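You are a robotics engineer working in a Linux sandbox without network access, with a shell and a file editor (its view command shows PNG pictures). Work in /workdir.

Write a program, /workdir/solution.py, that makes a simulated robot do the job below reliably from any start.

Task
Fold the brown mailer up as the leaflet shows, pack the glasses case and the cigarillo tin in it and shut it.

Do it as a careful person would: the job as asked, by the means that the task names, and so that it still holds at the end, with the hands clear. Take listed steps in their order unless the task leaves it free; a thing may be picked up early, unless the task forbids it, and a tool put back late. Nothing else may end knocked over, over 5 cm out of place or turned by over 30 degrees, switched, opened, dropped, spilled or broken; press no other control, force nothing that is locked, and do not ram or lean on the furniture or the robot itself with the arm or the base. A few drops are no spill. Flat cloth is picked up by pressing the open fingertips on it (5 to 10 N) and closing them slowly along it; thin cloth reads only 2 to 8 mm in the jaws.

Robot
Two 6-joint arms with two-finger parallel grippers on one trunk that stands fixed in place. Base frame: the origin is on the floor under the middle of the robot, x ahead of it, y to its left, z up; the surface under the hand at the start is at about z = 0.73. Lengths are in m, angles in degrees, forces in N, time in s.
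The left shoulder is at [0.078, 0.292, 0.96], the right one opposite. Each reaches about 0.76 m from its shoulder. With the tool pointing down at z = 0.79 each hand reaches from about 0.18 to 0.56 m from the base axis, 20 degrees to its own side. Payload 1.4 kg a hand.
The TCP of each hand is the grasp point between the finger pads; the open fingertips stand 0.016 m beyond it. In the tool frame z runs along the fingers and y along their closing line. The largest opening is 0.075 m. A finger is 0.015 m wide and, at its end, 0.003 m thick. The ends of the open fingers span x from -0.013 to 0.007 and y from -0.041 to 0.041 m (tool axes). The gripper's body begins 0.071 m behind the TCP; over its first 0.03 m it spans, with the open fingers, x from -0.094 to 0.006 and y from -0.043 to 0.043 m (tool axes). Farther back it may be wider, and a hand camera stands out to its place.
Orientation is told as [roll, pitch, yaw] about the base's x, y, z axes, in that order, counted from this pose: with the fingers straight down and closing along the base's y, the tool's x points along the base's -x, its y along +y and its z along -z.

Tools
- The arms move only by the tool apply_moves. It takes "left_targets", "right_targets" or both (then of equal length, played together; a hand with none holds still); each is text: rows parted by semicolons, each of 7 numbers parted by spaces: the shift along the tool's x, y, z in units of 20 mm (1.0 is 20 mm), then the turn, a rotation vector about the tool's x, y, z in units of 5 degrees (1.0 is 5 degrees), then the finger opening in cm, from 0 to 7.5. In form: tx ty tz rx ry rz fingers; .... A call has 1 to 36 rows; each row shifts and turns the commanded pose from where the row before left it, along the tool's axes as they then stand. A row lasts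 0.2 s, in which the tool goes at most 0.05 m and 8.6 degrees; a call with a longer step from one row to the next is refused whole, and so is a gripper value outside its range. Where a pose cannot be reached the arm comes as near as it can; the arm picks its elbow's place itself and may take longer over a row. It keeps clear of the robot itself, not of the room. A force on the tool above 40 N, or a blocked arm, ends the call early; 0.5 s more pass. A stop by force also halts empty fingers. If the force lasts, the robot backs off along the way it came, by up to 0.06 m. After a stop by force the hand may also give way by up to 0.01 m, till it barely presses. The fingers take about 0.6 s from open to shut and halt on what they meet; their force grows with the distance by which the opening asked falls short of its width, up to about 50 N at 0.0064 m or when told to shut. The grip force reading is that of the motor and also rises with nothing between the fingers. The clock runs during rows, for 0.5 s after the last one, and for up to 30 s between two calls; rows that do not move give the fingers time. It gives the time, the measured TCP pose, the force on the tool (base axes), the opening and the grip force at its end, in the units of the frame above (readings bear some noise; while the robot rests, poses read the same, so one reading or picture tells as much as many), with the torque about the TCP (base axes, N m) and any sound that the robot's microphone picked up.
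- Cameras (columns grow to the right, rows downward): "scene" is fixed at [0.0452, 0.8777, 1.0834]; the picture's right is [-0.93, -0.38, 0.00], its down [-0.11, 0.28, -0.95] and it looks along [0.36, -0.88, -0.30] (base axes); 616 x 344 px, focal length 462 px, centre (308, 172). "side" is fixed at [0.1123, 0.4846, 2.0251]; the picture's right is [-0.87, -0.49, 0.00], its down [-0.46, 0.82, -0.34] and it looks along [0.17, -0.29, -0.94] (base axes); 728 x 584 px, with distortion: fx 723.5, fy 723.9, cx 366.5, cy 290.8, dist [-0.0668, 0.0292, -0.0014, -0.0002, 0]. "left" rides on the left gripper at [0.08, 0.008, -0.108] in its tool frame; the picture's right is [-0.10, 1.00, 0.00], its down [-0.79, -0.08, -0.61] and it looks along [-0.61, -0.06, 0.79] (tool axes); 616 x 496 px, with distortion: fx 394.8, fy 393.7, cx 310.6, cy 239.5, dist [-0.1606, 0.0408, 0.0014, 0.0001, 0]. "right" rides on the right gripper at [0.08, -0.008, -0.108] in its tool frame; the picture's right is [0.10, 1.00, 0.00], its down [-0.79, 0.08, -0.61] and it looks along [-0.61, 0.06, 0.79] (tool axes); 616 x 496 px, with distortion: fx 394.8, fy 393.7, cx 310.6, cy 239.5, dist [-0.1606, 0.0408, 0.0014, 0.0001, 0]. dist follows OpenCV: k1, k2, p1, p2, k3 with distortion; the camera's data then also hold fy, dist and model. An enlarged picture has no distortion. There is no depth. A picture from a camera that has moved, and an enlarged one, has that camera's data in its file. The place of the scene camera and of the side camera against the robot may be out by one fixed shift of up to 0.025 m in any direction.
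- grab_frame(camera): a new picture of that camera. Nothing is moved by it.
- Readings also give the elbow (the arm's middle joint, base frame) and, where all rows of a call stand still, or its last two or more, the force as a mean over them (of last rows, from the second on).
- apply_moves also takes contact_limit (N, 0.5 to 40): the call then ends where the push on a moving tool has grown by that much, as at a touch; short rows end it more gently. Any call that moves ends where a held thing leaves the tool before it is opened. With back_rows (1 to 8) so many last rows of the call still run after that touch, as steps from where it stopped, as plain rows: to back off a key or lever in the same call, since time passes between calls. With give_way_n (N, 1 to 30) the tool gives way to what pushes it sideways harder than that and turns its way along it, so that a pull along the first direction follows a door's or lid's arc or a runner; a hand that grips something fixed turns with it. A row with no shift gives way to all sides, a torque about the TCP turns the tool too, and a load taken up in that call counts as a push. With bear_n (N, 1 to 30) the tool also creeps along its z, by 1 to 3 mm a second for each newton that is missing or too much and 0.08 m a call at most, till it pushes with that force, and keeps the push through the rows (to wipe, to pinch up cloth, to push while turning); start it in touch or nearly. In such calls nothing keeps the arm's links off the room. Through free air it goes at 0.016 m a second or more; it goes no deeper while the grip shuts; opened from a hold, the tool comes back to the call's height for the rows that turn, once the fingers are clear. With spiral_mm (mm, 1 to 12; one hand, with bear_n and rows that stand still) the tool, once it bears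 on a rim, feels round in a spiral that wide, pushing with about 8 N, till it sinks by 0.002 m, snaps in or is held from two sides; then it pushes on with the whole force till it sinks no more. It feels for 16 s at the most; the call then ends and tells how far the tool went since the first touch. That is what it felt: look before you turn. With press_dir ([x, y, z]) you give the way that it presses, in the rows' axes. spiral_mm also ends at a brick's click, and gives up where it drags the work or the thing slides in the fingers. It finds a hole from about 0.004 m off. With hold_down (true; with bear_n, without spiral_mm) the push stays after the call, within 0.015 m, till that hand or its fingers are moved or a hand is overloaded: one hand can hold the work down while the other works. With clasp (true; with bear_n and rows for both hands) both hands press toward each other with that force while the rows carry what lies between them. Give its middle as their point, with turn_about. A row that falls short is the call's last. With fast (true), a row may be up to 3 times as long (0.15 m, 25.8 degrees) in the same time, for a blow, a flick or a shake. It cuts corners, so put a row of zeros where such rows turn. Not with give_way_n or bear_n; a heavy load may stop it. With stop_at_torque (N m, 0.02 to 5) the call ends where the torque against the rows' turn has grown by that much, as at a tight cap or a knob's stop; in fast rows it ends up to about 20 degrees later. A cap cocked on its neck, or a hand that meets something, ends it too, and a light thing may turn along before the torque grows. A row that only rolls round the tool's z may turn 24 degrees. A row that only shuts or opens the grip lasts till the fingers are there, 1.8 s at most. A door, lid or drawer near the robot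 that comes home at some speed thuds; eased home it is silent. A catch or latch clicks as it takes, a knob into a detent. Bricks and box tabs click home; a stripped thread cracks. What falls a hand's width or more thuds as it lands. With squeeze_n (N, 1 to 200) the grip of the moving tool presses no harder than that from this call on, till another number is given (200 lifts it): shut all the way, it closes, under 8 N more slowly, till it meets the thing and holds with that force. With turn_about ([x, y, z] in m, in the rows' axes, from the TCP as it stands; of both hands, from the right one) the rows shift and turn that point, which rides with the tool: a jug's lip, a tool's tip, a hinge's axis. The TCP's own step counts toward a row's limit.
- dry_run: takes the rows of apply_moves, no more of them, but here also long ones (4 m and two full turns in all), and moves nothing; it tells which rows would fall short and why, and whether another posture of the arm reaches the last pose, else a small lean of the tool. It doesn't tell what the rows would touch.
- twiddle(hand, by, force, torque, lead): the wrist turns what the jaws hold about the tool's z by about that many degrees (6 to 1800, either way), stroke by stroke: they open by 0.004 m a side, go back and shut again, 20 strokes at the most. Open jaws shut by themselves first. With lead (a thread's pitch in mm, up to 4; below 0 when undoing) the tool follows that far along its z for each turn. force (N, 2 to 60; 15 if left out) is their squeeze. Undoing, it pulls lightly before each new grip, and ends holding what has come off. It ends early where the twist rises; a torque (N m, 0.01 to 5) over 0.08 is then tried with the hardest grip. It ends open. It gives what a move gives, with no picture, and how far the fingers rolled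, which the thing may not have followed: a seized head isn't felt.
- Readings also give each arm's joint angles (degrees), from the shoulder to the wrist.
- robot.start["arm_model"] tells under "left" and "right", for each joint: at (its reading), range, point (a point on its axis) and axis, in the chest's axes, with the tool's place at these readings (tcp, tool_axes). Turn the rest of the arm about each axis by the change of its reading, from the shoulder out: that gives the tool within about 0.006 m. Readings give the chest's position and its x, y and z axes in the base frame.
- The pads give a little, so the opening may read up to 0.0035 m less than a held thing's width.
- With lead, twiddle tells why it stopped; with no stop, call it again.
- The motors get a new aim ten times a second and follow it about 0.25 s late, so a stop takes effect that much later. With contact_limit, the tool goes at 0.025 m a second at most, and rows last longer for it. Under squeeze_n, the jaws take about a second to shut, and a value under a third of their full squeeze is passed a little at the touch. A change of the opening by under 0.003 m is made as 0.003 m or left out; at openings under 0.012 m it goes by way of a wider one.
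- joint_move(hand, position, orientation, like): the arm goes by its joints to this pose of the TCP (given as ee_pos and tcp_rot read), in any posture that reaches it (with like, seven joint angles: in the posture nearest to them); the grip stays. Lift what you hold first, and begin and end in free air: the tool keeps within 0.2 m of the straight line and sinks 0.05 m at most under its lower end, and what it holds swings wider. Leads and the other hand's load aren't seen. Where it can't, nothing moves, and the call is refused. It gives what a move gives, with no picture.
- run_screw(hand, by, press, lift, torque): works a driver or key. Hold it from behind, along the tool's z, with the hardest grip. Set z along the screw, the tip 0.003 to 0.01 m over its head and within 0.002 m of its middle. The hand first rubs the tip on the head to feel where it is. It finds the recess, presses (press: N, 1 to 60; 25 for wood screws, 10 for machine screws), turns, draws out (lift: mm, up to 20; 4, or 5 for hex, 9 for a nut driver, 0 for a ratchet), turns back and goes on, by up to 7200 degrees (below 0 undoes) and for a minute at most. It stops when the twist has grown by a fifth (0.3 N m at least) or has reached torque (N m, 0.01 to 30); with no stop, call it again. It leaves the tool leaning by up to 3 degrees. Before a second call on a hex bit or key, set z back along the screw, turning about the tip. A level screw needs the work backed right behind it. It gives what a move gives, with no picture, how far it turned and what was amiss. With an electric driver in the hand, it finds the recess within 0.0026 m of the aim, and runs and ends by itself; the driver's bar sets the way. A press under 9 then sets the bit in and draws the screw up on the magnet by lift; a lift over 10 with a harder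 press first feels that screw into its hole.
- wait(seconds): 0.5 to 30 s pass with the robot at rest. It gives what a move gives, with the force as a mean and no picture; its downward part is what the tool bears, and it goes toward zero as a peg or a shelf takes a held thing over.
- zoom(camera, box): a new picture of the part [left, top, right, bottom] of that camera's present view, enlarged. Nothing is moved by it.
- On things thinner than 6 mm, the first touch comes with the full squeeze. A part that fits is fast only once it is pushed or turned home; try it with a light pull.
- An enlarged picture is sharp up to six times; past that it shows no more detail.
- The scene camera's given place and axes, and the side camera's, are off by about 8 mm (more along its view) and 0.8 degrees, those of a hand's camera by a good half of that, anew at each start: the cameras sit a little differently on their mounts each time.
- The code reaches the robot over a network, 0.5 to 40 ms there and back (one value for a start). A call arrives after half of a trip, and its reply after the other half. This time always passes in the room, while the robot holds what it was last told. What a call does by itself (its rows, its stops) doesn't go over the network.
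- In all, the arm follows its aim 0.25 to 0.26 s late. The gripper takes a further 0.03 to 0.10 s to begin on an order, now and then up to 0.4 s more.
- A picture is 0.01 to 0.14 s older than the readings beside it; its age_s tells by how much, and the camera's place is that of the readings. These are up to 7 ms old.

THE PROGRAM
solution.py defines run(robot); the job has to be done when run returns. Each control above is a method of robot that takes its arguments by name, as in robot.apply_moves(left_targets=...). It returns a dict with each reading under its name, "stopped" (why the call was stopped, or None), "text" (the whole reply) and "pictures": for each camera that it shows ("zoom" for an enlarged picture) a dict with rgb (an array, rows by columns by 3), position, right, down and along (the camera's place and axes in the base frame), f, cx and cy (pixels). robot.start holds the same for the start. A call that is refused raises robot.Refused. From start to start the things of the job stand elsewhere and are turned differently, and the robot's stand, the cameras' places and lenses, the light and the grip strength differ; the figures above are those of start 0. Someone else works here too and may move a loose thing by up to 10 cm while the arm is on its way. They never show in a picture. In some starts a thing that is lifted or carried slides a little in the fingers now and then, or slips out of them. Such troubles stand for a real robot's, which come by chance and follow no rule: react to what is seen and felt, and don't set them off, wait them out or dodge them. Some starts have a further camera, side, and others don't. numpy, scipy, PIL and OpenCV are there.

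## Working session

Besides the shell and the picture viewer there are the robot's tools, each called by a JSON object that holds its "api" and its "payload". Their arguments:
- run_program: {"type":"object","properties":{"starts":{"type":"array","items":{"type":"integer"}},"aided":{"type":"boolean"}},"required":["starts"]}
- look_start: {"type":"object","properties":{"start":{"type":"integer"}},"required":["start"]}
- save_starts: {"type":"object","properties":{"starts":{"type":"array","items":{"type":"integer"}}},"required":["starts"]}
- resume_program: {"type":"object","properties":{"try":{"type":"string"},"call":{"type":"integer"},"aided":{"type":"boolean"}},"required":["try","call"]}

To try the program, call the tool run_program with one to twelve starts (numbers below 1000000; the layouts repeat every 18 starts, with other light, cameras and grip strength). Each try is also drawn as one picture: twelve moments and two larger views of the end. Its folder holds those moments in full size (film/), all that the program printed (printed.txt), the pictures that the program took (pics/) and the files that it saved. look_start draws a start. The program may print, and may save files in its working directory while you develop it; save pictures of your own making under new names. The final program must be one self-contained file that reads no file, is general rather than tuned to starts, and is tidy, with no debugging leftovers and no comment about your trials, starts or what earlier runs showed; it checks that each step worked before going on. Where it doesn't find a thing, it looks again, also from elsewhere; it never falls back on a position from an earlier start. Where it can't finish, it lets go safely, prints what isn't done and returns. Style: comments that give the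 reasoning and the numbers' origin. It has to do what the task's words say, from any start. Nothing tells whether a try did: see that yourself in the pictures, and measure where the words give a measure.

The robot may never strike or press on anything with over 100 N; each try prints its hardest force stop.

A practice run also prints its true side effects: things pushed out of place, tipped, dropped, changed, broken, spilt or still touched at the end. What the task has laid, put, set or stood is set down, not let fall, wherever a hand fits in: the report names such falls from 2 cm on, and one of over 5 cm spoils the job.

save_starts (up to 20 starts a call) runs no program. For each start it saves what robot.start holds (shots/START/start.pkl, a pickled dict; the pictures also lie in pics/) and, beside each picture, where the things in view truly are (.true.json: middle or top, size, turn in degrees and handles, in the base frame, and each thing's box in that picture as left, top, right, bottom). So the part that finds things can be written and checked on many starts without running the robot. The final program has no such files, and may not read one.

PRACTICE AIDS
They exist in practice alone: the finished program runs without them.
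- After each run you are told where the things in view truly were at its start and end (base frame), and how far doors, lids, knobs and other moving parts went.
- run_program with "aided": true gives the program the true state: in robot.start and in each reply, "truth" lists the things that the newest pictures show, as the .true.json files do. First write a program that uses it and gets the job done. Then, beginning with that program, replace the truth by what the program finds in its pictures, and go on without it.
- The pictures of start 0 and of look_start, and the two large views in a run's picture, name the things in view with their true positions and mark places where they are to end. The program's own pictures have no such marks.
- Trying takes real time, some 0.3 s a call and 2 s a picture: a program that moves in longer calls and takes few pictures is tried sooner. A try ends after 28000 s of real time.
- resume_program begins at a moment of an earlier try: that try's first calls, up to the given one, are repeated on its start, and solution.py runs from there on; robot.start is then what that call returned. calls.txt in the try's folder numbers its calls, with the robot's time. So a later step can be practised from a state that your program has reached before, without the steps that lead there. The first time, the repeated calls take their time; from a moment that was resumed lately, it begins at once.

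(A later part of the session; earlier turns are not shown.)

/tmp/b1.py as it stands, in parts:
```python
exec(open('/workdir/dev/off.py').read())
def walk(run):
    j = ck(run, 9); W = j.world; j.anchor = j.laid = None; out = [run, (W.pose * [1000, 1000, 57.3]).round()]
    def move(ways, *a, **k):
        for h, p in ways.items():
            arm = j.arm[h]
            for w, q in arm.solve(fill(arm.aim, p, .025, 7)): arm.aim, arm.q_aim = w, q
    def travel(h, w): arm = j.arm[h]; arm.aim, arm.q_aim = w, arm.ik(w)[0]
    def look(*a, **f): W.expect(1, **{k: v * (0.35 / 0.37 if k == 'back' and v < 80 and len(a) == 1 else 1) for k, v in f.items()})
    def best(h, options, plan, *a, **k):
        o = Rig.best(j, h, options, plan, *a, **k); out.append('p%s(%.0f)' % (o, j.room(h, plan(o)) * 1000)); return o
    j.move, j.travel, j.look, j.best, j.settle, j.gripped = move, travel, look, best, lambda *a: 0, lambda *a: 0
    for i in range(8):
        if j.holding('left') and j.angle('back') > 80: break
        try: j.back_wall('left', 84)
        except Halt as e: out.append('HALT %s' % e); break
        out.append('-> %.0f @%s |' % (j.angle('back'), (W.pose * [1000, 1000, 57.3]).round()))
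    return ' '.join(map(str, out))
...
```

```bash
cd /workdir; grep -n "def back_wall" -A75 dev/steps.py; grep -n "def best" -A25 dev/arm.py dev/job.py
```

```text
198:    def back_wall(self, h, upright):
199-        """Swings the back wall up by its ear, as far as the hand can pitch in one stroke. Once it is upright, the hand keeps it there."""
200-        s, g, start = SIDE[h], OTHER[h], self.angle('back')
201-
202-        def stroke(pitch):
203-            end = min(94, start + 48 - pitch)
204-            return [self.on_ear(h, deg, 48 - end + deg, 0, -UP * np.interp(deg, (55, 90), (0, 6))) for deg in np.linspace(start, end, 9)], end
205-
206-        pitches = [p for p in (-20, -12, -4, 4, 12, 20) if p > min(start - 56, 19)]
207-        if self.anchor and self.holding(g):
208-            # The higher the lid is off the table, the nearer the mailer can come to where the last steps need it.
209-            final = FINAL_PLACE + U * np.clip(self.laid[0] - FINAL_PLACE[0], 0, 0.01)
210-            self.place, now = self.laid + (final - self.laid) * np.interp(start, (3, 17), (0, 1)), self.world.pose
211-            pitch = self.best(h, pitches, lambda p: [self.carried(w, now, at) for at in (now, self.place) for w in few(stroke(p)[0], 3)],
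212-                              enough=-0.003)
213-        else:
214-            pitch = self.pair(h, pitches, lambda p: few(stroke(p)[0], 3), [(-10, -s * 10), (10, -s * 20), (-20, -s * 30)], back=90)
215-            self.anchor, self.laid = (g, self.arm[g].aim), self.place
216-        if np.linalg.norm(stroke(pitch)[0][0].p - self.arm[h].aim.p) > 0.03:
217-            self.travel(h, slack(stroke(pitch)[0][0], 0.045)._replace(grip=4))
218-            self.look()
219-        ways, end = stroke(pitch)
220-        self.move({h: [slack(ways[0])._replace(grip=3)]}, 0.015)
221-        self.move({h: [slack(ways[0])]}, rest=2, squeeze_n=50)
222-        self.gripped(h, 0.003)
223-        if not self.in_place((1.2, 1.2, 2)):  # each stroke turns it by 2 degrees, which does no harm
224-            hold, was = self.arm[g].aim, self.world.pose
225-            self.lift_off(g, 0.02)
226-            self.slide({h: self.on_ear(h, start, 48 - end + start, 0, -2 * UP), g: self.arm[g].aim})
227-            hold = self.carried(hold, was, self.place)
228-            self.anchor = g, hold
229-            self.move({g: [slack(hold), hold]}, 0.01)
230-            self.look(8, 5, back=start)
231-            ways = stroke(pitch)[0]
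232-        self.move({h: ways}, rest=3)
233-        if end > 88:
234-            self.move({h: [self.on_ear(h, 91, min(48, 139 - end), 0, -10 * UP)]})
235-            self.look(3, 5, back=89)
236-            if self.angle('back') > upright:
237-                self.anchor = h, self.arm[h].aim
238-                return self.lift_off(g, 0.11)
239-        back = ways[::-1][:1 + int(8 * 24 / (end - start))]
240-        self.move({h: back + [slack(back[-1])._replace(grip=3)]}, rest=1)
241-        self.look(3, back=0.37 * end)
242-
243-    def heel(self, h, z, grip, down=0):
244-        """At a pitch of 47 degrees the gripper's heel reaches a side wall's ridge while the fingers still pinch its foot."""
245-        return self.way((-36, SIDE[h] * 94.8, z), lean(0, 47), grip, -down * UP, tip=HEEL)
246-
247-    def press_home(self, h):
248-        """Pinches a rolled wall, which brings its tabs over their slots, and presses on its ridge, harder by steps."""
249-        arm = self.arm[h]
250-        for z, squeeze in ((83, 35), (81, 50), (78, 50), (84, 50), (80, 50)):  # the tabs may drag on the floor: then lower and harder
251-            self.move({h: [self.heel(h, z, 1.6), self.heel(h, z + 4, 0)]}, rest=5, squeeze_n=squeeze)
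252-            if not 0.004 < arm.opening < 0.0105:  # two walls and an ear are 9 mm
253-                continue
254-            for level, down in ((77, 0), (75, 1), (73, 3), (73, 8), (73, 13), (73, 18)):
255-                self.move({h: [self.heel(h, level, 0, down)]}, 0.005, rest=1, squeeze_n=5)  # a light pinch keeps the tabs in line
256-                if arm.felt > (21 if 'click' in self.heard else 29):  # well under the robot's stop at 40 N
257-                    break
258-            home = 'click' in self.heard  # tabs that click only as the hand lets go are pressed once more
259-            self.move({h: [self.heel(h, 78, 0)]}, 0.005, rest=1)
260-            self.move({h: [self.heel(h, 78, 1.6)]}, rest=1)
261-            if home:
262-                return
263-
264-    def roll(self, h):
265-        """Rolls a side wall over its two ears with the corner in the open jaws, pinches it, and presses its tabs home."""
266-        s, n = SIDE[h], LETTER[h]
267-        e, outer, hook = s * V, self.angle('outer' + n), self.angle('top' + n, 'inner' + n)
268-        pinched = outer + hook > 240
269-
270-        def at(u, pitch, v, z, tilt, grip, inward, down):
271-            return self.way((u, s * v, z), lean(0, pitch, -s * tilt), grip, -e * inward - UP * down, s)
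272-
273-        def swing(o):
dev/arm.py:266:    def best(self, h, options, plan, least=-0.006, enough=0.015, **checks):
dev/arm.py-267-        option = roomiest(options, lambda o: self.room(h, plan(o), **checks), least, enough)
dev/arm.py-268-        if option is None:
dev/arm.py-269-            raise Halt('the %s arm has no room to work' % h)
dev/arm.py-270-        return option
dev/arm.py-271-
dev/arm.py-272-    def swing(self, h, a, b):
dev/arm.py-273-        """Way points between a and b. A wide turn goes joint by joint: the shorter way round may cross the wrist's stop."""
dev/arm.py-274-        arm = self.arm[h]
dev/arm.py-275-        if np.linalg.norm(rotvec(a.R.T @ b.R)) < 1.5:
dev/arm.py-276-            return []
dev/arm.py-277-        qa, qb = arm.ik(a)[0], arm.ik(b)[0]
dev/arm.py-278-        return [Way(*arm.fk(qa + (qb - qa) * t), b.grip) for t in (0.25, 0.5, 0.75)]
dev/arm.py-279-
dev/arm.py-280-    def travel(self, h, to):
dev/arm.py-281-        """Through free air, by the shortest detour that keeps off the card and the other arm."""
dev/arm.py-282-        start = slack(self.arm[h].aim)
dev/arm.py-283-        back, aside, grip = -self.world.frame()[0][:, 0], V * SIDE[h], min(start.grip, to.grip)
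dev/arm.py-284-
dev/arm.py-285-        def spare(a, b):
dev/arm.py-286-            return self.room(h, [a] + fill(a, self.swing(h, a, b) + [b], 0.02, 12), off=NAMES)
dev/arm.py-287-
dev/arm.py-288-        def exits(w):
dev/arm.py-289-            """Places near w (cm up, back, aside, rearward), the room missing on the way there, and the room to keep from there on."""
dev/arm.py-290-            shifts = [(0, 0, 0, 0), (5, 0, 0, 0), (10, 0, 0, 0), (0, 0, 0, 6), (0, 0, 0, 12), (5, 5, 0, 0), (10, 6, 0, 0),
dev/arm.py-291-                      (0, 0, 10, 0), (4, 0, 10, 0), (10, 0, 10, 0), (16, 0, 6, 0), (8, 0, 20, 0)]
```

```bash
cd /workdir; cat dev/job.py
```

```text
# ---------------------------------------------------------------- looking, holding and sliding

LETTER = {'left': 'L', 'right': 'R'}
LID = ('lid', 'flap', 'wingL', 'wingR')
MOMENT = 1.26  # N mm with which a crease resists, per mm of its length, from the force readings while folding
FINAL_PLACE = np.array([0.378, 0.17, 0])  # from here both arms reach round the standing lid, and clear the trunk at the rolls
SLIDE_ERROR = np.array([0.004, 0.007, 0.02])  # how far from its aim a slide may leave the mailer
Choice = namedtuple('Choice', 'room option hold')
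Flap = namedtuple('Flap', 'names hinge e length width')  # a panel to lift: creases, a point on them, its direction when flat


def lean(yaw=0, pitch=0, roll=0):
    """Hand attitude in the box frame; pitch points the fingers toward the lid, roll toward the left."""
    return turn(U, roll) @ turn(V, -pitch) @ turn(UP, yaw) @ R0


def rise(e, deg):
    """The direction of a panel that lay along e and has risen by deg, and the way in which it folds on."""
    t = np.radians(deg)
    return e * np.cos(t) + UP * np.sin(t), UP * np.cos(t) - e * np.sin(t)


def few(ways, n=5):
    return [ways[i] for i in np.linspace(0, len(ways) - 1, n).round().astype(int)]


def via(keys, n):
    """n rows evenly along a table of key values."""
    keys = np.array(keys, float)
    return np.column_stack([np.interp(np.linspace(0, len(keys) - 1, n), range(len(keys)), k) for k in keys.T])


class Bench(Rig):
    """What the steps share: finding things, and one hand holding the mailer while the other works."""

    def __init__(self, robot):
        super().__init__(robot)
        self.goods, self.packed, self.rolled, self.slips, self.closed = {}, [], [], 0, False
        self.place = self.laid = self.table = self.board = self.taken_from = None
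        self.anchor = None  # a hand and its hold that must stay: until a side is locked, a raised lid would tip the mailer back

    def angle(self, *names):
        return sum(self.world.angles()[n] for n in names)

    def panel(self, name, **folds):
        """The axes and the shift that take a point of the flat blank to where it is on this panel, folded so."""
        Rs, ts = fold({**self.world.angles(), **folds})
        return Rs[NAMES.index(name)], ts[NAMES.index(name)] * 1000

    def look(self, slid=1.5, sd=8, others=(), **folds):
        """Updates the estimate, given that the mailer may have slid by some mm and that these creases should stand so.

        others lists different ways in which they may have come to stand."""
        world, views = self.world, [self.view(h) for h in HANDS] + [self.close_up()]
        for view, name in product(views, [arm.load for arm in self.arm.values() if arm.load]):
            view.hidden |= cv2.dilate(coloured(view, name), np.ones((15, 15)))
        world.expect(sd, **folds)
        x, P, doubted, fits = world.x, world.P, world.doubted, []
        for mm in (slid, 20):
            world.x, world.P, world.doubted = x.copy(), P.copy(), doubted
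            world.drift(mm)
            world.update(views, others)
            fits.append((world.match(views) - 0.03 * len(fits), world.x, world.P))
            if fits[0][0] > 0.8:
                break
        share, world.x, world.P = max(fits, key=lambda f: f[0])
        if share < 0.55:
            world.x, world.P, world.doubted = x, P, doubted
            raise Lost('the mailer is not where it was')
        return views

    def survey(self):
        """Finds the mailer and the goods from above, trying other vantage points if one of them does not show."""
        views, world = [], self.world
        x, P, doubted = world.x.copy(), world.P.copy(), world.doubted
        for spots in ([(0.33, 0.33, -0.12, 1.04, 20), (0.26, 0.33, -0.12, 0.97, 0)],
                      [(0.40, 0.45, -0.30, 1.02, 25), (0.30, 0.18, -0.35, 1.0, 10)]):
            for ahead, left, right, z, pitch in spots:
                self.move({h: [Way(np.array([ahead, y, z]), lean(0, pitch), 0)] for h, y in zip(HANDS, (left, right))}, 0.04, 8, rest=2)
                views += [self.view(h) for h in HANDS]
            views.append(self.view('scene'))
            world.x, world.P, world.doubted = x.copy(), P.copy(), doubted
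            world.locate(views)
            seen = {n: find_goods(world, views, n, TABLE + BOARD) for n in GOODS if n not in self.packed}
            self.goods.update({n: pose for n, pose in seen.items() if pose is not None})
            if world.match(views) > 0.55 and all(pose is not None for pose in seen.values()):
                break
        if world.match(views) < 0.55:
            world.x, world.P, world.doubted = x, P, doubted
            raise Lost('the mailer is not to be seen')
        return views

    def calibrate(self):
        """Looks at the flat blank from three attitudes of each hand, which tells the joints' errors apart; maps the table."""
        views = self.survey()
        self.move({'left': [Way(np.array([0.27, 0.5, 0.98]), lean(30), 7.5)], 'right': [Way(np.array([0.3, -0.35, 0.98]), R0, 7.5)]}, 0.04, 8)
        for h, s in SIDE.items():
            arm, home = self.arm[h], self.arm[h].aim
            for u, v, z, yaw, tilt in ((60, 100, 150, 0, 0), (30, 120, 100, -55, 20), (60, 60, 100, 50, 10)):
                p = self.to_base([u, s * v, z])
                out = (p - arm.kin.pt[0]) * [1, 1, 0]
                tilt += max(0, np.linalg.norm(out) - 0.42) * 200  # farther out, the hand has to lean to reach
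                R = turn(np.cross(out, UP), tilt) @ lean(np.degrees(np.arctan2(out[1], out[0])) + s * yaw)
                self.move({h: [Way(p, R, 7.5)]}, 0.04, 8, rest=2)
                views.append(self.view(h))
                self.world.update(views[-1:])
                if self.world.match(views[-1:]) < 0.5:
                    raise Lost('the mailer is not where it was')
            self.move({h: [home]}, 0.04, 8)
            error = mount_error(views[-3:] + [self.view(h)])
            if error is not None:
                self.world.observe(self.world.at[h + ' cam'][:3], error, 0.0005)
        self.table = self.world.free_table(views)
        self.board = dict(self.goods)

    def places(self):
        """Where the unfolded mailer could lie clear of other things, beginning near the middle of where both arms have room."""
        if self.rolled:
            return [FINAL_PLACE + V * 0.01]
        Rs, ts = fold(self.world.angles())
        rim = np.einsum('nij,nj->ni', Rs[EDGE_PANEL], EDGE_AT) + ts[EDGE_PANEL]
        rim = rim[rim[:, 0] > -0.065]  # the front wall may overhang the table
        margin = np.where(np.abs(rim[:, 1]) > 0.225, 0.022, 0.012)  # a finger must fit beside a flat side panel

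        def crowding(pose, part=slice(None)):
            room = sample(self.table, cell(rim[part] @ rotmat(UP * pose[2]).T + [*pose[:2], 0])[None])[0]
            return np.maximum(margin[part] - room, 0).max() + (room == 0).mean()

        def cost(pose):
            """On the way, the near half may pass over the table's edge."""
            on_way = max(crowding(self.world.pose + (pose - self.world.pose) * t, rim[:, 0] > 0) for t in (0.4, 0.6, 0.8))
            return np.linalg.norm((pose - FINAL_PLACE + UP * 0.02) * [1, 0.6, 0.15]) + 12 * crowding(pose) + 2 * on_way

        poses = [min(np.array(list(product(np.arange(0.33, 0.421, 0.005), y + np.array([0, 0.01, 0.02]), [heading]))), key=cost)
                 for y, heading in product(np.arange(0.1, 0.26, 0.03), np.radians([-16, -11, -6, -2, 3, 8]))]
        poses.sort(key=cost)
        return [pose for pose in poses if crowding(pose) < crowding(poses[0]) + 0.005]

    def in_place(self, slackness=1):
        return self.place is None or (np.abs(self.world.pose - self.place) < np.array([0.007, 0.012, 0.055]) * slackness).all()

    def holding(self, h):
        return self.arm[h].aim.force.any()

    def on_front_wall(self, w):
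        return self.packed and self.to_box(w.p)[0] < -50

    def lift_off(self, h, by=0.04):
        aim = self.arm[h].aim
        if self.on_front_wall(aim) or self.anchor and self.anchor[0] == h == 'left':
            self.let_go(h, 3, 0.05)
        else:
            self.move({h: [slack(aim), slack(aim, by)]})

    def let_go(self, h, grip=4, by=0.08):
        """Opens the jaws, draws the hand back along its fingers as far as there is room, and raises them over the walls."""
        w = slack(self.arm[h].aim)._replace(grip=grip)
        self.move({h: [slack(self.arm[h].aim), w]}, rest=1)

        def out(d, tilt=0):
            """At the end of its reach, the hand can rise only if it leans so that its wrist comes nearer."""
            back = w._replace(p=w.p - w.R[:, 2] * d)
            leant = back._replace(R=turn(np.cross(w.p - self.arm[h].kin.pt[0], UP), tilt) @ w.R)
            return [back, slack(leant, max(0, TABLE + 0.1 - (back.p + back.R @ TIP)[2]))]

        d = self.best(h, np.linspace(by, 0, 4), out, -2, min(0, self.room(h, [w]) - 0.003))
        self.move({h: out(d, self.best(h, (0, 15, 30), lambda tilt: out(d, tilt), -2, -1))})

    def park(self, h):
        if self.holding(h):
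            self.lift_off(h)
        self.travel(h, Way(np.array([0.3, 0.42 if h == 'left' else -0.25, 0.97]), lean(-SIDE[h] * 55), 7.5))  # facing the mailer

    def holds(self, h, spots, press):
        """Ways to hold the mailer: shut fingers pressing on its floor or on a side wall's ridge, or a grip on its front wall."""
        s = SIDE[h]
        if abs(spots[0][1]) > 90:
            return [self.way((u, v, 71), lean(0, pitch, -s * roll), 0, -press * UP) for u, v in spots for pitch in (0, 15) for roll in (50, 58)]
        if self.packed:
            return [self.way((u, v, 46), lean(yaw, 0, -s * roll), 0, -6 * UP) for u, v in spots for roll in (25, 40, 10) for yaw in (90, -90)]
        leans = [(0, 10, 20), (0, 25, 35), (-30, 20, 30), (-60, 10, 20), (-60, 20, 35), (0, 10, 45), (-30, 35, 20),
                 (-30, 30, 45), (-90, 0, 45), (30, 25, 30), (0, 45, 15), (0, 25, 20), (-30, 20, 15), (0, 25, 5)]
        return [self.way((u, v, 3), lean(s * yaw, pitch, -s * roll), 0, -press * UP) for u, v in spots for yaw, pitch, roll in leans]

    def carried(self, w, start, end):
        """The way point moved along with the mailer from one pose to another."""
        D = rotmat(UP * (end[2] - start[2]))
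        return Way([*end[:2], 0] + D @ (w.p - [*start[:2], 0]), D @ w.R, w.grip, np.r_[D @ w.force[:3], D @ w.force[3:]])

    def hold(self, h, w):
        planned = self.world.pose
        if self.holding(h):
            self.lift_off(h)
        if self.room(h, [slack(w, 0.03), w]) < 0.005:
            self.park(OTHER[h])
        self.travel(h, slack(w, 0.045)._replace(grip=3) if self.on_front_wall(w) else slack(w, 0.03))
        self.look()
        w = self.carried(w, planned, self.world.pose)
        if self.on_front_wall(w):
            self.move({h: [slack(w)._replace(grip=3)]}, 0.015)
            self.move({h: [slack(w)]}, rest=2, squeeze_n=50)
        elif self.packed:  # the ridge is only 7 mm wide
            self.move({h: [slack(w, 0.012)]}, 0.015)
            self.settle(h, 0.001)
            self.move({h: [slack(w, 0.002)]}, 0.005)
        self.move({h: [slack(w), w]}, 0.01)
        if self.arm[h].short()[2] < -0.015:
            raise Halt('the %s hand has slipped off' % h)

    def choose(self, h, options, plan, holds, off, enough, folds):
        """The option for hand h and the hold for the other that leave the most room, or the first that leave enough."""
        stages = [{}] + [{n: deg * k for n, deg in folds.items()} for k in np.linspace(0.12, 1, 8) if folds]
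        clear = []
        for w in holds:
            body = self.sweep(OTHER[h], [w])
            if body.spare > 0:
                upper = body.true[(body.true[:, 2] > TABLE + 0.03) & (np.linalg.norm(body.true[:, :3] - w.p, axis=1) > 0.025)]
                if all(self.world.off_card(upper, NAMES[2 if self.packed else 1:], **f) > 0.002 for f in stages):
                    clear.append((w, body))
        best = Choice(-0.006, None, None)
        for option in options if clear else ():
            mine = self.sweep(h, plan(option), off)
            for w, body in clear if mine.spare > best.room else ():
                best = max(best, Choice(min(mine.spare, body.spare + 0.005, gap(mine, body), enough), option, w), key=lambda c: c.room)
            if best.room >= enough:
                break
        return best

    def pair(self, h, options, plan, spots, off=(), enough=0.015, press=16, **folds):
        """Picks an option for hand h and takes a hold near one of the spots with the other, moving the mailer if they lack room.

        folds tells how far the work will swing its panels, which the holding hand must keep clear of. A press of 16 N
        keeps the blank from turning, and leaves room under the robot's stop at 40 N for the joints' friction."""
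        g = OTHER[h]
        if self.holding(h):
            self.lift_off(h)
        now = self.arm[g].aim
        if self.holding(g) and np.linalg.norm(self.to_box(now.p + now.R @ TIP)[:2] - spots, axis=1).min() < 15:
            for option in options[:9]:
                if self.room(h, plan(option), off=off) > 0.006:
                    return option

        def choice(pose, enough):
            with self.world.supposing(pose):
                return self.choose(h, options, plan, self.holds(g, spots, press), off, enough, folds)

        best = choice(self.world.pose, enough)
        if best.room < 0.001 and self.place is not None and not self.anchor and self.angle('lid') < 20:
            place = roomiest(self.places(), lambda pose: np.mean([choice(pose + k * SLIDE_ERROR, 0.006).room for k in (1, -1)]),
                             best.room + 0.002, 0.004)
            if place is not None:
                self.place = place
                self.drag()
                best = choice(self.world.pose, enough)
        if best.option is None:
            raise Halt('there is no room for both arms')
        self.hold(g, best.hold)
        return best.option

    def work(self, h, ways, step, rest=0):
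        """Hand h pushes along these way points while the holding hand leans against each push; the table takes the rest."""
        ways, hold = fill(self.arm[h].aim, ways, step, 7), self.arm[OTHER[h]].aim
        pushes = [w.force[:3] * [1, 1, 0] for w in ways]
        forces = [-0.8 * f + hold.force[:3] * UP if self.packed else -0.55 * f - UP * np.clip(1.9 * np.linalg.norm(f), 16, 27)
                  for f in pushes]
        self.move({h: ways, OTHER[h]: [bearing(hold, f) for f in forces]}, 0.05, 8, rest=rest)

    def on_ear(self, h, wall, pitch, grip=0, force=(0, 0, 0)):
        """Astride the standing back ear, with the back wall risen by so many degrees."""
        r, t = rise(U, wall)
        return self.way([59, SIDE[h] * 95, 1.5] + r * 33 + t * 26, lean(0, pitch), grip, force)

    def slide(self, ways):
        """Moves the hands so that the mailer comes to its place. The left one grips it, and drags it with a newton or two."""
        now, left, pull = self.world.pose, self.arm['left'], (self.place - self.world.pose) * [1, 1, 0]
        pull *= (1 + 0.4 * len(self.packed)) / max(np.linalg.norm(pull), 0.01)
        ways['left'] = bearing(ways['left'], ways['left'].force[:3] + pull)
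        self.move({h: [self.carried(w, now, p) for p in np.linspace(now, self.place, 5)] for h, w in ways.items()}, 0.012, 3)
        self.world.x[self.world.at['box']] = self.place + left.short() * [1, 1, 0]

    def drag(self):
        """Slides the mailer to its place: by the left back ear while that is free, else by the front wall."""
        h = 'left'
        self.park('right')
        if self.holding(h):
            self.lift_off(h)

        def handle(o, grip=0):
            if self.rolled:
                return self.way((-59, 30, 46), lean(o[1], 0, -o[0]), grip, -UP)
            return self.on_ear(h, self.angle('back'), o[0], grip, -UP)

        o = self.best(h, list(product((0, 12, 24, -12, 36), (90, -90))),
                      lambda o: [self.carried(handle(o), self.world.pose, p) for p in np.linspace(self.world.pose, self.place, 5)])
        self.travel(h, slack(handle(o, 4), 0.045))
        self.look()
        self.move({h: [slack(handle(o, 4))]}, 0.015)
        self.move({h: [slack(handle(o))]}, rest=2, squeeze_n=50)
        self.gripped(h, 0.003)
        self.slide({h: handle(o)})
        self.let_go(h, by=0.05)
        self.look(8)

    def bring_near(self):
        if self.place is None:
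            self.place = self.places()[0]
        if not self.in_place(1.5):
            self.drag()

    def gripped(self, h, width, more=0.005):
        """The pads give by up to 3.5 mm, but empty jaws read under 1 mm."""
        if not max(width - 0.006, 0.0008) < self.arm[h].opening < width + more:
            raise Halt('the %s hand has missed its grip' % h)
```

```bash
cd /workdir; for r in 066_start90 066_start100 066_start101 066_start91; do echo == $r; awk '/^-- 9 /,/^-- 10 /' runs/$r/log.txt | grep -v "travel\|lift_off" | cut -c1-200 | head -50; done
```

```text
== 066_start90
-- 9 raise the back wall and roll the right side #227
   hold right [ 13. -19.   6.] [  2. -40.  23.]
362.6 #233 hold:1290 0.4s LOOK m0.91 box [-1.3  1.1  0.3] bearR-3 
365.7 #234 hold:1299 |  box 362 186 -3 t0 | r [9 -23 7] e[-4 -5 1] g0 F[-1 -2 24]
   option -12
369.1 #238 back_wall:1618 0.4s LOOK m0.84 box [-0.8  0.1  0.3] bearR-3 
371.0 #239 back_wall:1620 |  | l [82 94 26] e[-5 -1 -2] g30 F[0 1 1]
372.3 #240 back_wall:1621 | bearL=90 front=86 | l [83 94 25] e[-4 -1 -4] g2 F[3 2 4]
376.9 #241 back_wall:1635 | back=57 bearL=88 box 356 189 1 t0 | l [39 101 32] e[-17 6 -14] g2 F[3 2 -3]
379.4 #242 back_wall:1643 | back=19 bearL=87 box 356 189 0 t0 | l [72 96 43] e[-1 1 -1] g30 F[-3 0 0]
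379.4 #245 back_wall:1644 1.9s LOOK m0.75 box [-0.1 -0.2  0.7] bearR-3 
   best -12
383.5 #246 back_wall:1620 |  | l [75 99 36] e[-2 4 -2] g30 F[-4 -1 0]
384.9 #247 back_wall:1621 | bearL=90 box 357 189 1 t0 | l [74 96 36] e[-3 1 -2] g2 F[-4 0 1]
388.7 #249 slide:1371 | outerR=41 box 376 172 -1 t0 | l [95 75 36] e[-5 0 -1] g2 F[-5 2 3] r [36 -46 22] e[-2 -4 -4] g0 F[2 3 -1]
391.1 #250 back_wall:1632 |  | r [18 -26 8] e[-3 -4 3] g0 F[-3 -4 23]
391.1 #253 back_wall:1633 1.0s LOOK m0.83 box [-1.   0.6  0.4] bearR-3 bearL-5 front+3 
396.7 #254 back_wall:1635 | back=76 bearL=88 box 372 174 2 t0 | l [28 98 30] e[-14 3 -12] g2 F[2 2 1]
399.0 #255 back_wall:1643 | back=28 bearL=87 | l [57 97 43] e[-2 2 -2] g30 F[-2 1 0]
399.0 #258 back_wall:1644 2.0s LOOK m0.80 box [-1.   0.6 -0. ] bearR-3 front+3 
   best -12
403.2 #259 back_wall:1620 |  | l [71 97 38] e[-1 2 -3] g30 F[-4 0 0]
404.6 #260 back_wall:1621 | bearL=90 | l [68 94 38] e[-3 -1 -3] g2 F[-4 -1 0]
409.1 #261 back_wall:1635 | back=86 bearL=88 box 369 175 4 t0 | l [27 97 28] e[-11 2 -11] g2 F[5 1 0]
411.5 #262 back_wall:1643 | back=34 bearL=87 | l [52 96 42] e[-1 1 -2] g30 F[-2 0 0]
411.5 #265 back_wall:1644 0.9s LOOK m0.82 box [-0.9  0.7  0.5] bearR-3 front+4 
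   best -20
414.6 #266 back_wall:1620 |  | l [67 97 39] e[-1 2 -4] g30 F[-4 0 1]
416.0 #267 back_wall:1621 | bearL=90 box 369 176 4 t0 | l [65 95 40] e[-3 0 -3] g2 F[-4 -1 0]
420.1 #269 slide:1371 |  box 378 172 0 t0 | l [81 83 41] e[-4 0 -2] g2 F[-4 1 3] r [29 -38 28] e[-2 0 3] g0 F[-2 -2 0]
422.4 #270 back_wall:1632 |  | r [25 -33 8] e[-2 -3 2] g0 F[-2 -1 23]
422.4 #273 back_wall:1633 1.0s LOOK m0.82 box [-0.6 -0.2  0.1] bearR-3 bearL-6 front+4 
428.0 #274 back_wall:1635 | back=92 bearL=88 box 375 172 2 t0 | l [23 97 25] e[-10 2 -10] g2 F[5 0 3]
428.9 #275 back_wall:1637 | back=89 | l [25 98 26] e[-11 3 -10] g2 F[2 -1 3]
428.9 #278 back_wall:1638 0.9s LOOK m0.84 box [-0.6 -0.3  0.1] topR-3 bearR-3 bearL-3 front+4 
   best (15, 40)
437.9 #283 roll:1705 0.4s LOOK m0.93 box [-0.7  0.   0.2] bearR-3 bearL-3 front+4 
445.9 #284 roll:1708 | innerR=62 topR=98 outerR=90 bearR=90 fearR=90 box 375 175 2 t0 | r [15 -81 30] e[-14 7 -3] g25 F[-5 -1 8]
448.3 #285 press_home:1654 | innerR=91 topR=78 outerR=89 bearL=87 box 378 174 4 t0 | r [22 -85 31] e[-10 10 -1] g17 F[-1 2 1]
450.2 #286 press_home:1654 | innerR=111 topR=69 box 379 174 5 t0 | r [24 -88 31] e[-8 6 1] g8 F[1 5 -1]
451.4 #287 press_home:1658 | innerR=108 topR=72 | r [24 -89 31] e[-8 6 9] g9 F[-5 -2 8]
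   SOUND ['click', 'click']
452.8 #288 press_home:1658 | innerR=100 topR=80 | r [25 -89 30] e[-7 6 10] g9 F[-4 -1 8]
453.7 #289 press_home:1658 |  | r [27 -89 28] e[-4 6 10] g10 F[-4 0 10]
454.9 #290 press_home:1658 |  | r [28 -88 27] e[-3 7 9] g9 F[-3 -1 14]
456.0 #291 press_home:1658 | innerR=94 topR=87 | r [28 -88 26] e[-4 7 8] g9 F[-4 -1 20]
457.1 #292 press_home:1658 | innerR=90 topR=90 | r [28 -89 25] e[-4 6 7] g9 F[-4 -2 25]
459.3 #293 press_home:1662 |  | r [28 -89 23] e[-4 6 0] g9 F[1 3 -1]
460.4 #294 press_home:1663 | topR=89 | r [27 -91 23] e[-4 4 0] g16 F[0 2 -1]
461.7 #295 let_go:1253 |  | r [27 -92 23] e[-5 3 0] g40 F[0 2 -1]
== 066_start100
-- 9 raise the back wall and roll the right side #239
   hold right [ -6. -11.   5.] [ 22. -23.  -9.]
393.1 #244 hold:1290 0.4s LOOK m0.89 box [-0.9  0.6  1.1]  
396.1 #245 hold:1299 |  | r [-10 -10 6] e[-4 1 2] g0 F[-4 -4 23]
   option -12
399.8 #249 back_wall:1618 0.4s LOOK m0.87 box [-0.7  0.5  1. ]  
401.6 #250 back_wall:1620 |  | l [83 96 26] e[-4 1 -2] g30 F[0 0 0]
403.5 #251 back_wall:1621 | bearL=90 | l [83 95 24] e[-4 0 -4] g2 F[-5 -1 2]
408.1 #252 back_wall:1635 | back=57 box 359 190 5 t0 | l [42 100 32] e[-14 5 -14] g2 F[2 2 -1]
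410.8 #253 back_wall:1643 | back=20 bearL=88 | l [66 98 39] e[-7 3 -5] g30 F[-2 0 1]
410.8 #256 back_wall:1644 2.0s LOOK m0.76 box [-0.5  0.7  1. ]  
   best -20
415.2 #257 back_wall:1620 |  | l [78 94 36] e[1 -1 -3] g30 F[-3 0 0]
417.2 #258 back_wall:1621 | bearL=90 | l [76 95 37] e[-1 0 -2] g2 F[-4 0 1]
419.5 #259 slide:1371 |  | l [75 95 37] e[-1 0 -2] g2 F[-3 0 0] r [-7 -11 21] e[-4 3 -3] g0 F[-1 0 -1]
419.5 #259 TROUBLE the left arm cannot reach [0.5 0.3 0.8]
   STOP stopped in row 4 (right hand): the force on the tool passed its limit at 40 N (the readings are from after the stop); the commanded pose is now the me
422.3 #262 recover:2021 | front=88 outerL=24 | r [-15 -21 -2] e[0 0 0] g0 F[-1 0 2]
422.3 #262 TROUBLE stopped in row 4 (right hand): the force on the tool passed its limit at 40 N (the reading
424.0 #263 recover:2021 |  | r [-14 -21 2] e[-11 -7 -3] g0 F[-3 0 19]
425.4 #264 let_go:1253 | bearL=88 | l [75 94 37] e[0 -1 0] g30 F[-1 0 0]
   best 0.0
425.4 #264 let_go:1260 |  | l [75 94 37] e[0 -1 0] g30 F[-1 0 0]
425.4 #264 TROUBLE the left arm cannot reach [0.4 0.3 0.8]
426.1 #265 recover:2021 |  | r [-14 -21 2] e[-11 -7 -3] g0 F[-2 0 18]
427.3 #266 let_go:1253 |  | l [75 94 37] e[0 -1 0] g30 F[-1 1 0]
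   best 0.0
427.3 #266 let_go:1260 |  | l [75 94 37] e[0 -1 0] g30 F[-1 1 0]
427.3 #266 TROUBLE the left arm cannot reach [0.4 0.3 0.8]
428.0 #267 recover:2021 |  | r [-14 -21 1] e[-11 -7 -3] g0 F[-2 1 18]
429.2 #268 let_go:1253 |  | l [75 94 37] e[0 -1 0] g30 F[0 1 0]
   best 0.0
429.2 #268 let_go:1260 |  | l [75 94 37] e[0 -1 0] g30 F[0 1 0]
429.2 #268 TROUBLE the left arm cannot reach [0.4 0.3 0.8]
430.0 #269 recover:2021 |  | r [-14 -21 1] e[-11 -7 -3] g0 F[-2 0 17]
431.1 #270 let_go:1253 |  | l [75 94 37] e[0 -1 0] g30 F[0 0 -1]
   best 0.0
431.1 #270 let_go:1260 |  | l [75 94 37] e[0 -1 0] g30 F[0 0 -1]
Not done: raise the back wall and roll the right side (the left arm cannot reach [0.4 0.3 0.8]).
432.3 #271 let_go:1253 |  | l [75 94 37] e[0 -1 0] g30 F[0 1 0]
   best 0.0
432.3 #271 let_go:1260 |  | l [75 94 37] e[0 -1 0] g30 F[0 1 0]
The hands could not be parked (the left arm cannot reach [0.4 0.3 0.8]).
END 432 s
== 066_start101
-- 9 raise the back wall and roll the right side #257
   hold right [-18. -27.   5.] [  2. -22.  58.]
423.7 #263 hold:1290 0.4s LOOK m0.95 box [ 1.8 -0.1  0.2] topL+4 
426.8 #264 hold:1299 |  | r [-23 -28 6] e[-5 -1 1] g0 F[0 -1 21]
   option 20
430.5 #268 back_wall:1618 0.4s LOOK m0.95 box [1.5 0.  0.3] topL+4 
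432.4 #269 back_wall:1620 |  | l [88 96 27] e[-8 1 -2] g30 F[0 0 1]
433.8 #270 back_wall:1621 | bearL=89 | l [91 95 27] e[-5 0 -2] g2 F[0 0 4]
436.7 #271 back_wall:1635 | back=28 box 329 193 -2 t0 | l [75 95 39] e[-4 0 -4] g2 F[1 1 3]
439.3 #272 back_wall:1643 | back=8 bearL=86 | l [92 96 32] e[0 1 -1] g30 F[-3 0 0]
439.3 #275 back_wall:1644 1.0s LOOK m0.92 box [1.2 0.6 0.6] topL+4 
   best -4
442.3 #276 back_wall:1620 |  | l [83 97 30] e[-3 2 -2] g30 F[-3 0 0]
443.7 #277 back_wall:1621 | bearL=90 box 329 193 -1 t0 | l [81 95 30] e[-4 0 -2] g2 F[-3 0 0]
447.8 #279 slide:1371 |  box 346 184 -1 t0 | l [100 84 30] e[-2 -1 -2] g2 F[-3 0 1] r [-4 -44 22] e[-3 -5 -3] g0 F[2 5 -1]
450.2 #280 back_wall:1632 |  | r [-20 -29 4] e[-4 -1 0] g0 F[-2 -3 21]
450.2 #283 back_wall:1633 1.0s LOOK m0.95 box [ 1.6 -0.6 -0.1] fearR+3 bearL-4 topL+5 
454.9 #284 back_wall:1635 | back=58 outerL=23 box 343 186 1 t0 | l [41 98 34] e[-15 3 -12] g2 F[1 2 1]
456.8 #285 back_wall:1643 | back=19 bearL=86 box 344 185 0 t0 | l [70 96 45] e[-1 1 1] g30 F[-1 0 0]
456.8 #288 back_wall:1644 1.1s LOOK m0.90 box [1.  0.9 0.7] fearR+3 topL+5 
   best -4
460.0 #289 back_wall:1620 |  | l [78 95 35] e[-2 0 -1] g30 F[-3 0 1]
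461.4 #290 back_wall:1621 | bearL=89 | l [76 94 36] e[-3 -1 -1] g2 F[-4 -1 0]
465.5 #292 slide:1371 | outerR=40 box 375 172 1 t0 | l [111 78 36] e[-2 0 -1] g2 F[-3 0 2] r [13 -49 20] e[-3 -2 -5] g0 F[-3 -4 1]
467.8 #293 back_wall:1632 |  | r [-18 -31 3] e[-4 0 -1] g0 F[0 2 22]
467.8 #296 back_wall:1633 1.0s LOOK m0.95 box [ 2.2 -0.4 -0.5] outerR+3 fearR+3 bearL-3 topL+5 
472.4 #297 back_wall:1635 | back=69 box 373 173 2 t0 | l [33 98 33] e[-15 3 -12] g2 F[2 1 1]
474.3 #298 back_wall:1643 | back=24 bearL=86 box 374 172 2 t0 | l [66 95 46] e[3 0 0] g30 F[-2 -1 0]
474.3 #301 back_wall:1644 1.0s LOOK m0.93 box [ 1.   1.2 -0.1] outerR+3 topL+5 
   best -20
477.8 #302 back_wall:1620 |  | l [73 94 38] e[-1 -1 -2] g30 F[-5 1 1]
479.1 #303 back_wall:1621 | bearL=89 box 374 173 2 t0 | l [72 92 39] e[-2 -3 -1] g2 F[-5 -1 0]
483.7 #304 back_wall:1635 | back=86 bearL=87 box 364 178 8 t0 | l [9 102 18] e[-26 7 -19] g2 F[4 2 0]
484.7 #305 back_wall:1637 |  | l [9 103 19] e[-26 8 -18] g2 F[-1 2 4]
484.7 #308 back_wall:1638 1.0s LOOK m0.83 box [ 2.2 -1.3 -0.6] outerR+3 topL+5 
   best (15, 40)
494.3 #313 roll:1705 0.3s LOOK m0.87 box [ 1.8 -0.1 -0. ] fearR+3 topL+5 
502.9 #314 roll:1708 | outerR=90 fearR=90 innerR=76 topR=88 bearR=90 box 364 180 7 t0 | r [18 -83 29] e[-10 5 -4] g22 F[-5 -3 9]
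504.8 #315 press_home:1654 | innerR=112 topR=68 box 367 178 9 t0 | r [24 -91 30] e[-8 4 -2] g9 F[2 4 -2]
506.2 #316 press_home:1658 | innerR=106 topR=74 bearL=85 box 368 177 9 t0 | r [25 -92 30] e[-6 3 8] g9 F[-5 -1 9]
507.1 #317 press_home:1658 | innerR=102 topR=79 fearL=84 box 368 177 10 t0 | r [26 -92 29] e[-6 3 9] g9 F[-7 -1 10]
   SOUND ['click', 'click']
508.1 #318 press_home:1658 | innerR=100 topR=80 | r [27 -92 28] e[-5 3 10] g10 F[-6 -1 11]
509.8 #319 press_home:1658 |  | r [29 -91 26] e[-3 4 8] g9 F[-4 -1 15]
510.9 #320 press_home:1658 | innerR=98 topR=83 | r [29 -90 25] e[-3 5 7] g9 F[-4 1 19]
512.1 #321 press_home:1658 | innerR=94 topR=87 | r [28 -89 24] e[-3 6 6] g9 F[-6 -1 26]
514.2 #322 press_home:1662 | innerR=92 topR=88 | r [29 -92 24] e[-3 2 1] g9 F[-1 1 -1]
515.4 #323 press_home:1663 |  | r [30 -95 23] e[-2 0 0] g16 F[0 1 -1]
516.7 #324 let_go:1253 |  | r [31 -96 23] e[-1 -2 0] g40 F[1 1 -1]
   best 0.05333333333333333
== 066_start91
-- 9 raise the back wall and roll the right side #289
   hold right [ 13. -19.   6.] [  2. -40.  23.]
451.3 #295 hold:1290 0.5s LOOK m0.84 box [-1.   2.1  0.7] topL+6 
454.6 #296 hold:1299 |  | r [7 -17 8] e[-6 1 2] g0 F[-3 -4 22]
   option -4
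458.3 #300 back_wall:1618 0.4s LOOK m0.87 box [-0.7  2.6  0.6] front+3 topL+6 
460.1 #301 back_wall:1620 |  | l [84 94 25] e[-5 -1 -2] g30 F[0 0 1]
461.4 #302 back_wall:1621 | bearL=90 | l [86 94 25] e[-3 -1 -3] g2 F[-1 1 3]
464.9 #303 back_wall:1635 | back=50 box 347 258 10 t0 | l [49 98 35] e[-12 3 -11] g2 F[3 0 -2]
466.9 #304 back_wall:1643 | back=15 bearL=86 box 348 258 9 t0 | l [79 94 43] e[2 -1 0] g30 F[-2 1 0]
466.9 #307 back_wall:1644 1.9s LOOK m0.74 box [-0.2  1.6  0.5] front+3 topL+6 
   best -12
471.0 #308 back_wall:1620 |  | l [79 94 34] e[-1 -1 -2] g30 F[-3 -1 0]
472.3 #309 back_wall:1621 | bearL=90 | l [78 94 34] e[-2 -1 -2] g2 F[-4 0 0]
477.5 #311 slide:1371 | outerR=48 box 370 188 2 t0 | l [100 10 34] e[-4 -1 -1] g2 F[-2 2 3] r [21 -98 19] e[-2 -2 -7] g0 F[3 4 -2]
479.8 #312 back_wall:1632 |  | r [15 -20 6] e[-2 -1 0] g0 F[-4 -1 20]
479.8 #315 back_wall:1633 1.0s LOOK m0.84 box [-0.2  2.2 -0.2] front+4 topL+6 bearL-6 
485.4 #316 back_wall:1635 | back=73 bearL=89 box 367 189 4 t0 | l [35 96 34] e[-11 1 -10] g2 F[4 1 0]
487.9 #317 back_wall:1643 | back=26 bearL=86 | l [64 95 46] e[1 0 1] g30 F[-2 -1 1]
487.9 #320 back_wall:1644 2.0s LOOK m0.79 box [ 0.   2.2 -0.3] front+3 topL+6 
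   best -20
492.3 #321 back_wall:1620 |  | l [72 94 38] e[-1 -1 -3] g30 F[-5 1 0]
493.6 #322 back_wall:1621 | bearL=90 | l [72 94 39] e[-1 -1 -2] g2 F[-2 1 2]
497.6 #324 slide:1371 | outerR=46 box 377 167 0 t0 | l [87 67 41] e[-2 -1 0] g2 F[-3 2 4] r [23 -47 20] e[-3 -1 -6] g0 F[3 3 -1]
499.9 #325 back_wall:1632 |  | r [16 -23 5] e[-4 -2 0] g0 F[-3 -2 23]
499.9 #328 back_wall:1633 1.0s LOOK m0.82 box [0.4 1.4 0.1] front+3 topL+7 bearL-6 
505.5 #329 back_wall:1635 | back=91 bearL=89 box 374 168 2 t0 | l [22 95 25] e[-12 0 -11] g2 F[8 0 4]
506.4 #330 back_wall:1637 | back=90 | l [23 96 26] e[-12 1 -11] g2 F[0 0 4]
506.4 #333 back_wall:1638 1.0s LOOK m0.82 box [0.3 1.  0. ] front+4 outerL-3 topL+6 bearL-5 outerR+3 
   best (15, 40)
515.4 #338 roll:1705 0.4s LOOK m0.89 box [0.4 1.  0.4] front+4 outerL-3 topL+7 bearL-5 
523.3 #339 roll:1708 | outerR=90 fearR=90 topR=98 innerR=62 box 374 171 2 t0 | r [17 -81 27] e[-11 7 -6] g25 F[-4 -1 9]
525.3 #340 press_home:1654 | bearL=87 bearR=90 topR=77 innerR=103 box 377 170 4 t0 | r [24 -90 27] e[-8 5 -5] g9 F[1 3 -3]
526.7 #341 press_home:1658 |  | r [24 -90 28] e[-8 5 6] g9 F[-4 -2 8]
527.6 #342 press_home:1658 |  | r [24 -90 28] e[-8 5 8] g9 F[-6 -1 10]
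528.5 #343 press_home:1658 |  | r [25 -90 29] e[-7 5 11] g9 F[-6 -2 14]
529.7 #344 press_home:1658 |  | r [26 -89 29] e[-6 6 11] g9 F[-7 -2 19]
530.8 #345 press_home:1658 | topR=78 innerR=102 | r [26 -88 29] e[-6 6 11] g9 F[-9 -1 23]
   SOUND ['click', 'click']
531.9 #346 press_home:1658 | topR=80 innerR=101 box 377 169 4 t0 | r [26 -89 27] e[-6 6 9] g9 F[-10 -3 26]
534.1 #347 press_home:1662 |  box 377 169 4 t1 | r [27 -90 27] e[-5 4 4] g9 F[-3 -1 2]
535.4 #348 press_home:1663 | innerR=100 box 378 169 5 t1 | r [30 -93 27] e[-2 2 4] g16 F[1 2 -1]
536.7 #349 let_go:1253 |  | r [31 -94 27] e[0 1 4] g40 F[0 1 0]
   best 0.08
538.6 #350 let_go:1260 |  | r [-30 -94 95] e[-3 1 -5] g40 F[1 0 -1]
538.6 #353 roll:1718 0.4s LOOK m0.91 box [ 0.1  2.2 -0. ] front+4 topL+6 bearL-3 
541.0 #354 let_go:1253 |  box 378 169 5 t0 | l [35 92 31] e[-7 3 -6] g40 F[0 1 0]
   best 0.08
542.5 #355 let_go:1260 |  | l [-15 93 99] e[0 -1 -1] g40 F[0 0 -2]
542.5 #358 first_side:1734 1.2s LOOK m0.89 box [ 1.1  0.1 -0.1] front+4 topL+6 
```

```bash
cd /workdir; sed -i "s/^def walk(run):/Arm.short = lambda self: np.zeros(3)\ndef walk(run):/" /tmp/b1.py; python3 /tmp/b1.py; grep -n "def roomiest" -A16 dev/*.py;  grep -n "def room" -A16 dev/arm.py
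```

```text
064_start70 [421. 177.  -2.] -> 18 @[421. 177.  -2.] | p-4(27) -> 25 @[388. 170.   0.] | p-12(19) -> 30 @[388. 170.   0.] | p-20(0) -> 89 @[388. 170.   0.] |
064_start71 [381. 178.  -3.] -> 21 @[381. 178.  -3.] | p-12(25) -> 28 @[381. 178.  -3.] | p-20(10) -> 89 @[381. 178.  -3.] |
064_start72 [365. 197.  -3.] -> 21 @[365. 197.  -3.] | p12(-5) -> 20 @[378. 170.   0.] | p-12(19) -> 28 @[378. 170.   0.] | p-12(19) -> 31 @[378. 170.   0.] | p-20(9) -> 89 @[378. 170.   0.] |
064_start75 [383. 169.  -2.] -> 18 @[383. 169.  -2.] | p-12(18) -> 27 @[383. 169.  -2.] | p-12(21) -> 31 @[383. 169.  -2.] | p-20(7) -> 89 @[383. 169.  -2.] |
064_start77 [380. 180.  -1.] -> 18 @[380. 180.  -1.] | p-12(12) -> 27 @[380. 180.  -1.] | p-12(15) -> 31 @[380. 180.  -1.] | p-20(0) -> 89 @[380. 180.  -1.] |
064_start78 [372. 175.  -2.] -> 21 @[372. 175.  -2.] | p-20(8) -> 89 @[372. 175.  -2.] |
064_start79 [385. 179.  -2.] -> 21 @[385. 179.  -2.] | p-12(24) -> 28 @[385. 179.  -2.] | p-20(1) -> 89 @[385. 179.  -2.] |
064_start81 [381. 241.  -1.] -> 21 @[381. 241.  -1.] | HALT the left arm has no room to work
064_start83 [332. 200.   3.] -> 10 @[332. 200.   3.] | p-12(-2) -> 24 @[353. 185.   2.] | p-20(0) -> 89 @[378. 170.   0.] |
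064_start85 [381. 169.  -2.] -> 18 @[381. 169.  -2.] | p-12(18) -> 27 @[381. 169.  -2.] | p-12(21) -> 31 @[381. 169.  -2.] | p-20(7) -> 89 @[381. 169.  -2.] |
064_start87 [385. 239.   3.] -> 21 @[385. 239.   3.] | HALT the left arm has no room to work
066_start100 [363. 188.   3.] -> 21 @[363. 188.   3.] | p-12(21) -> 28 @[378. 170.   0.] | p-20(-1) -> 89 @[378. 170.   0.] |
066_start101 [331. 191.  -2.] -> 10 @[331. 191.  -2.] | p-20(-2) -> 27 @[353. 180.  -1.] | p-20(-2) -> 89 @[378. 170.   0.] |
066_start102 [384. 181.  -2.] -> 21 @[384. 181.  -2.] | p-12(24) -> 28 @[384. 181.  -2.] | p-20(1) -> 89 @[384. 181.  -2.] |
066_start104 [389. 179.  -2.] -> 21 @[389. 179.  -2.] | p-12(23) -> 28 @[389. 179.  -2.] | p-20(-2) -> 89 @[389. 179.  -2.] |
066_start107 [378. 177.  -2.] -> 21 @[378. 177.  -2.] | p-12(26) -> 28 @[378. 177.  -2.] | p-20(11) -> 89 @[378. 177.  -2.] |
066_start109 [350. 257.   7.] -> 18 @[350. 257.   7.] | HALT the left arm has no room to work
066_start90 [361. 186.  -3.] -> 21 @[361. 186.  -3.] | p-12(2) -> 28 @[378. 170.   0.] | p-12(19) -> 89 @[378. 170.   0.] |
066_start91 [351. 257.   8.] -> 18 @[351. 257.   8.] | HALT the left arm has no room to work
066_start92 [358. 178.   3.] -> 24 @[358. 178.   3.] | p-20(4) -> 89 @[378. 170.   0.] |
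066_start94 [377. 174.  -2.] -> 21 @[377. 174.  -2.] | p-20(0) -> 89 @[377. 174.  -2.] |
066_start98 [414. 134. -16.] -> 15 @[414. 134. -16.] | p4(36) -> 21 @[391. 165.  -2.] | p-12(9) -> 28 @[391. 165.  -2.] | p-12(12) -> 89 @[391. 165.  -2.] |
066_start99 [383. 247.  -3.] -> 21 @[383. 247.  -3.] | HALT the left arm has no room to work
dev/arm.py:21:def roomiest(options, room, least, enough):
dev/arm.py-22-    """The first option that leaves enough room, else the one that leaves most; None if that is less than least."""
dev/arm.py-23-    found = []
dev/arm.py-24-    for option in options:
dev/arm.py-25-        found.append(room(option))
dev/arm.py-26-        if found[-1] > enough:
dev/arm.py-27-            break
dev/arm.py-28-    return options[np.argmax(found)] if max(found) >= least else None
dev/arm.py-29-
dev/arm.py-30-
dev/arm.py-31-def slack(w, up=0.0):
dev/arm.py-32-    return w._replace(p=w.p + UP * up, force=FREE)
dev/arm.py-33-
dev/arm.py-34-
dev/arm.py-35-def bearing(w, force):
dev/arm.py-36-    return w._replace(force=np.r_[force, np.cross(w.R @ TIP, force)])
dev/arm.py-37-
21:def roomiest(options, room, least, enough):
22-    """The first option that leaves enough room, else the one that leaves most; None if that is less than least."""
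23-    found = []
24-    for option in options:
25-        found.append(room(option))
26-        if found[-1] > enough:
27-            break
28-    return options[np.argmax(found)] if max(found) >= least else None
29-
30-
31-def slack(w, up=0.0):
32-    return w._replace(p=w.p + UP * up, force=FREE)
33-
34-
35-def bearing(w, force):
36-    return w._replace(force=np.r_[force, np.cross(w.R @ TIP, force)])
37-
--
262:    def room(self, h, ways, **checks):
263-        s = self.sweep(h, ways, **checks)
264-        return min(s.spare, gap(s, self.arm[OTHER[h]].body()))
265-
266-    def best(self, h, options, plan, least=-0.006, enough=0.015, **checks):
267-        option = roomiest(options, lambda o: self.room(h, plan(o), **checks), least, enough)
268-        if option is None:
269-            raise Halt('the %s arm has no room to work' % h)
270-        return option
271-
272-    def swing(self, h, a, b):
273-        """Way points between a and b. A wide turn goes joint by joint: the shorter way round may cross the wrist's stop."""
274-        arm = self.arm[h]
275-        if np.linalg.norm(rotvec(a.R.T @ b.R)) < 1.5:
276-            return []
277-        qa, qb = arm.ik(a)[0], arm.ik(b)[0]
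278-        return [Way(*arm.fk(qa + (qb - qa) * t), b.grip) for t in (0.25, 0.5, 0.75)]
```

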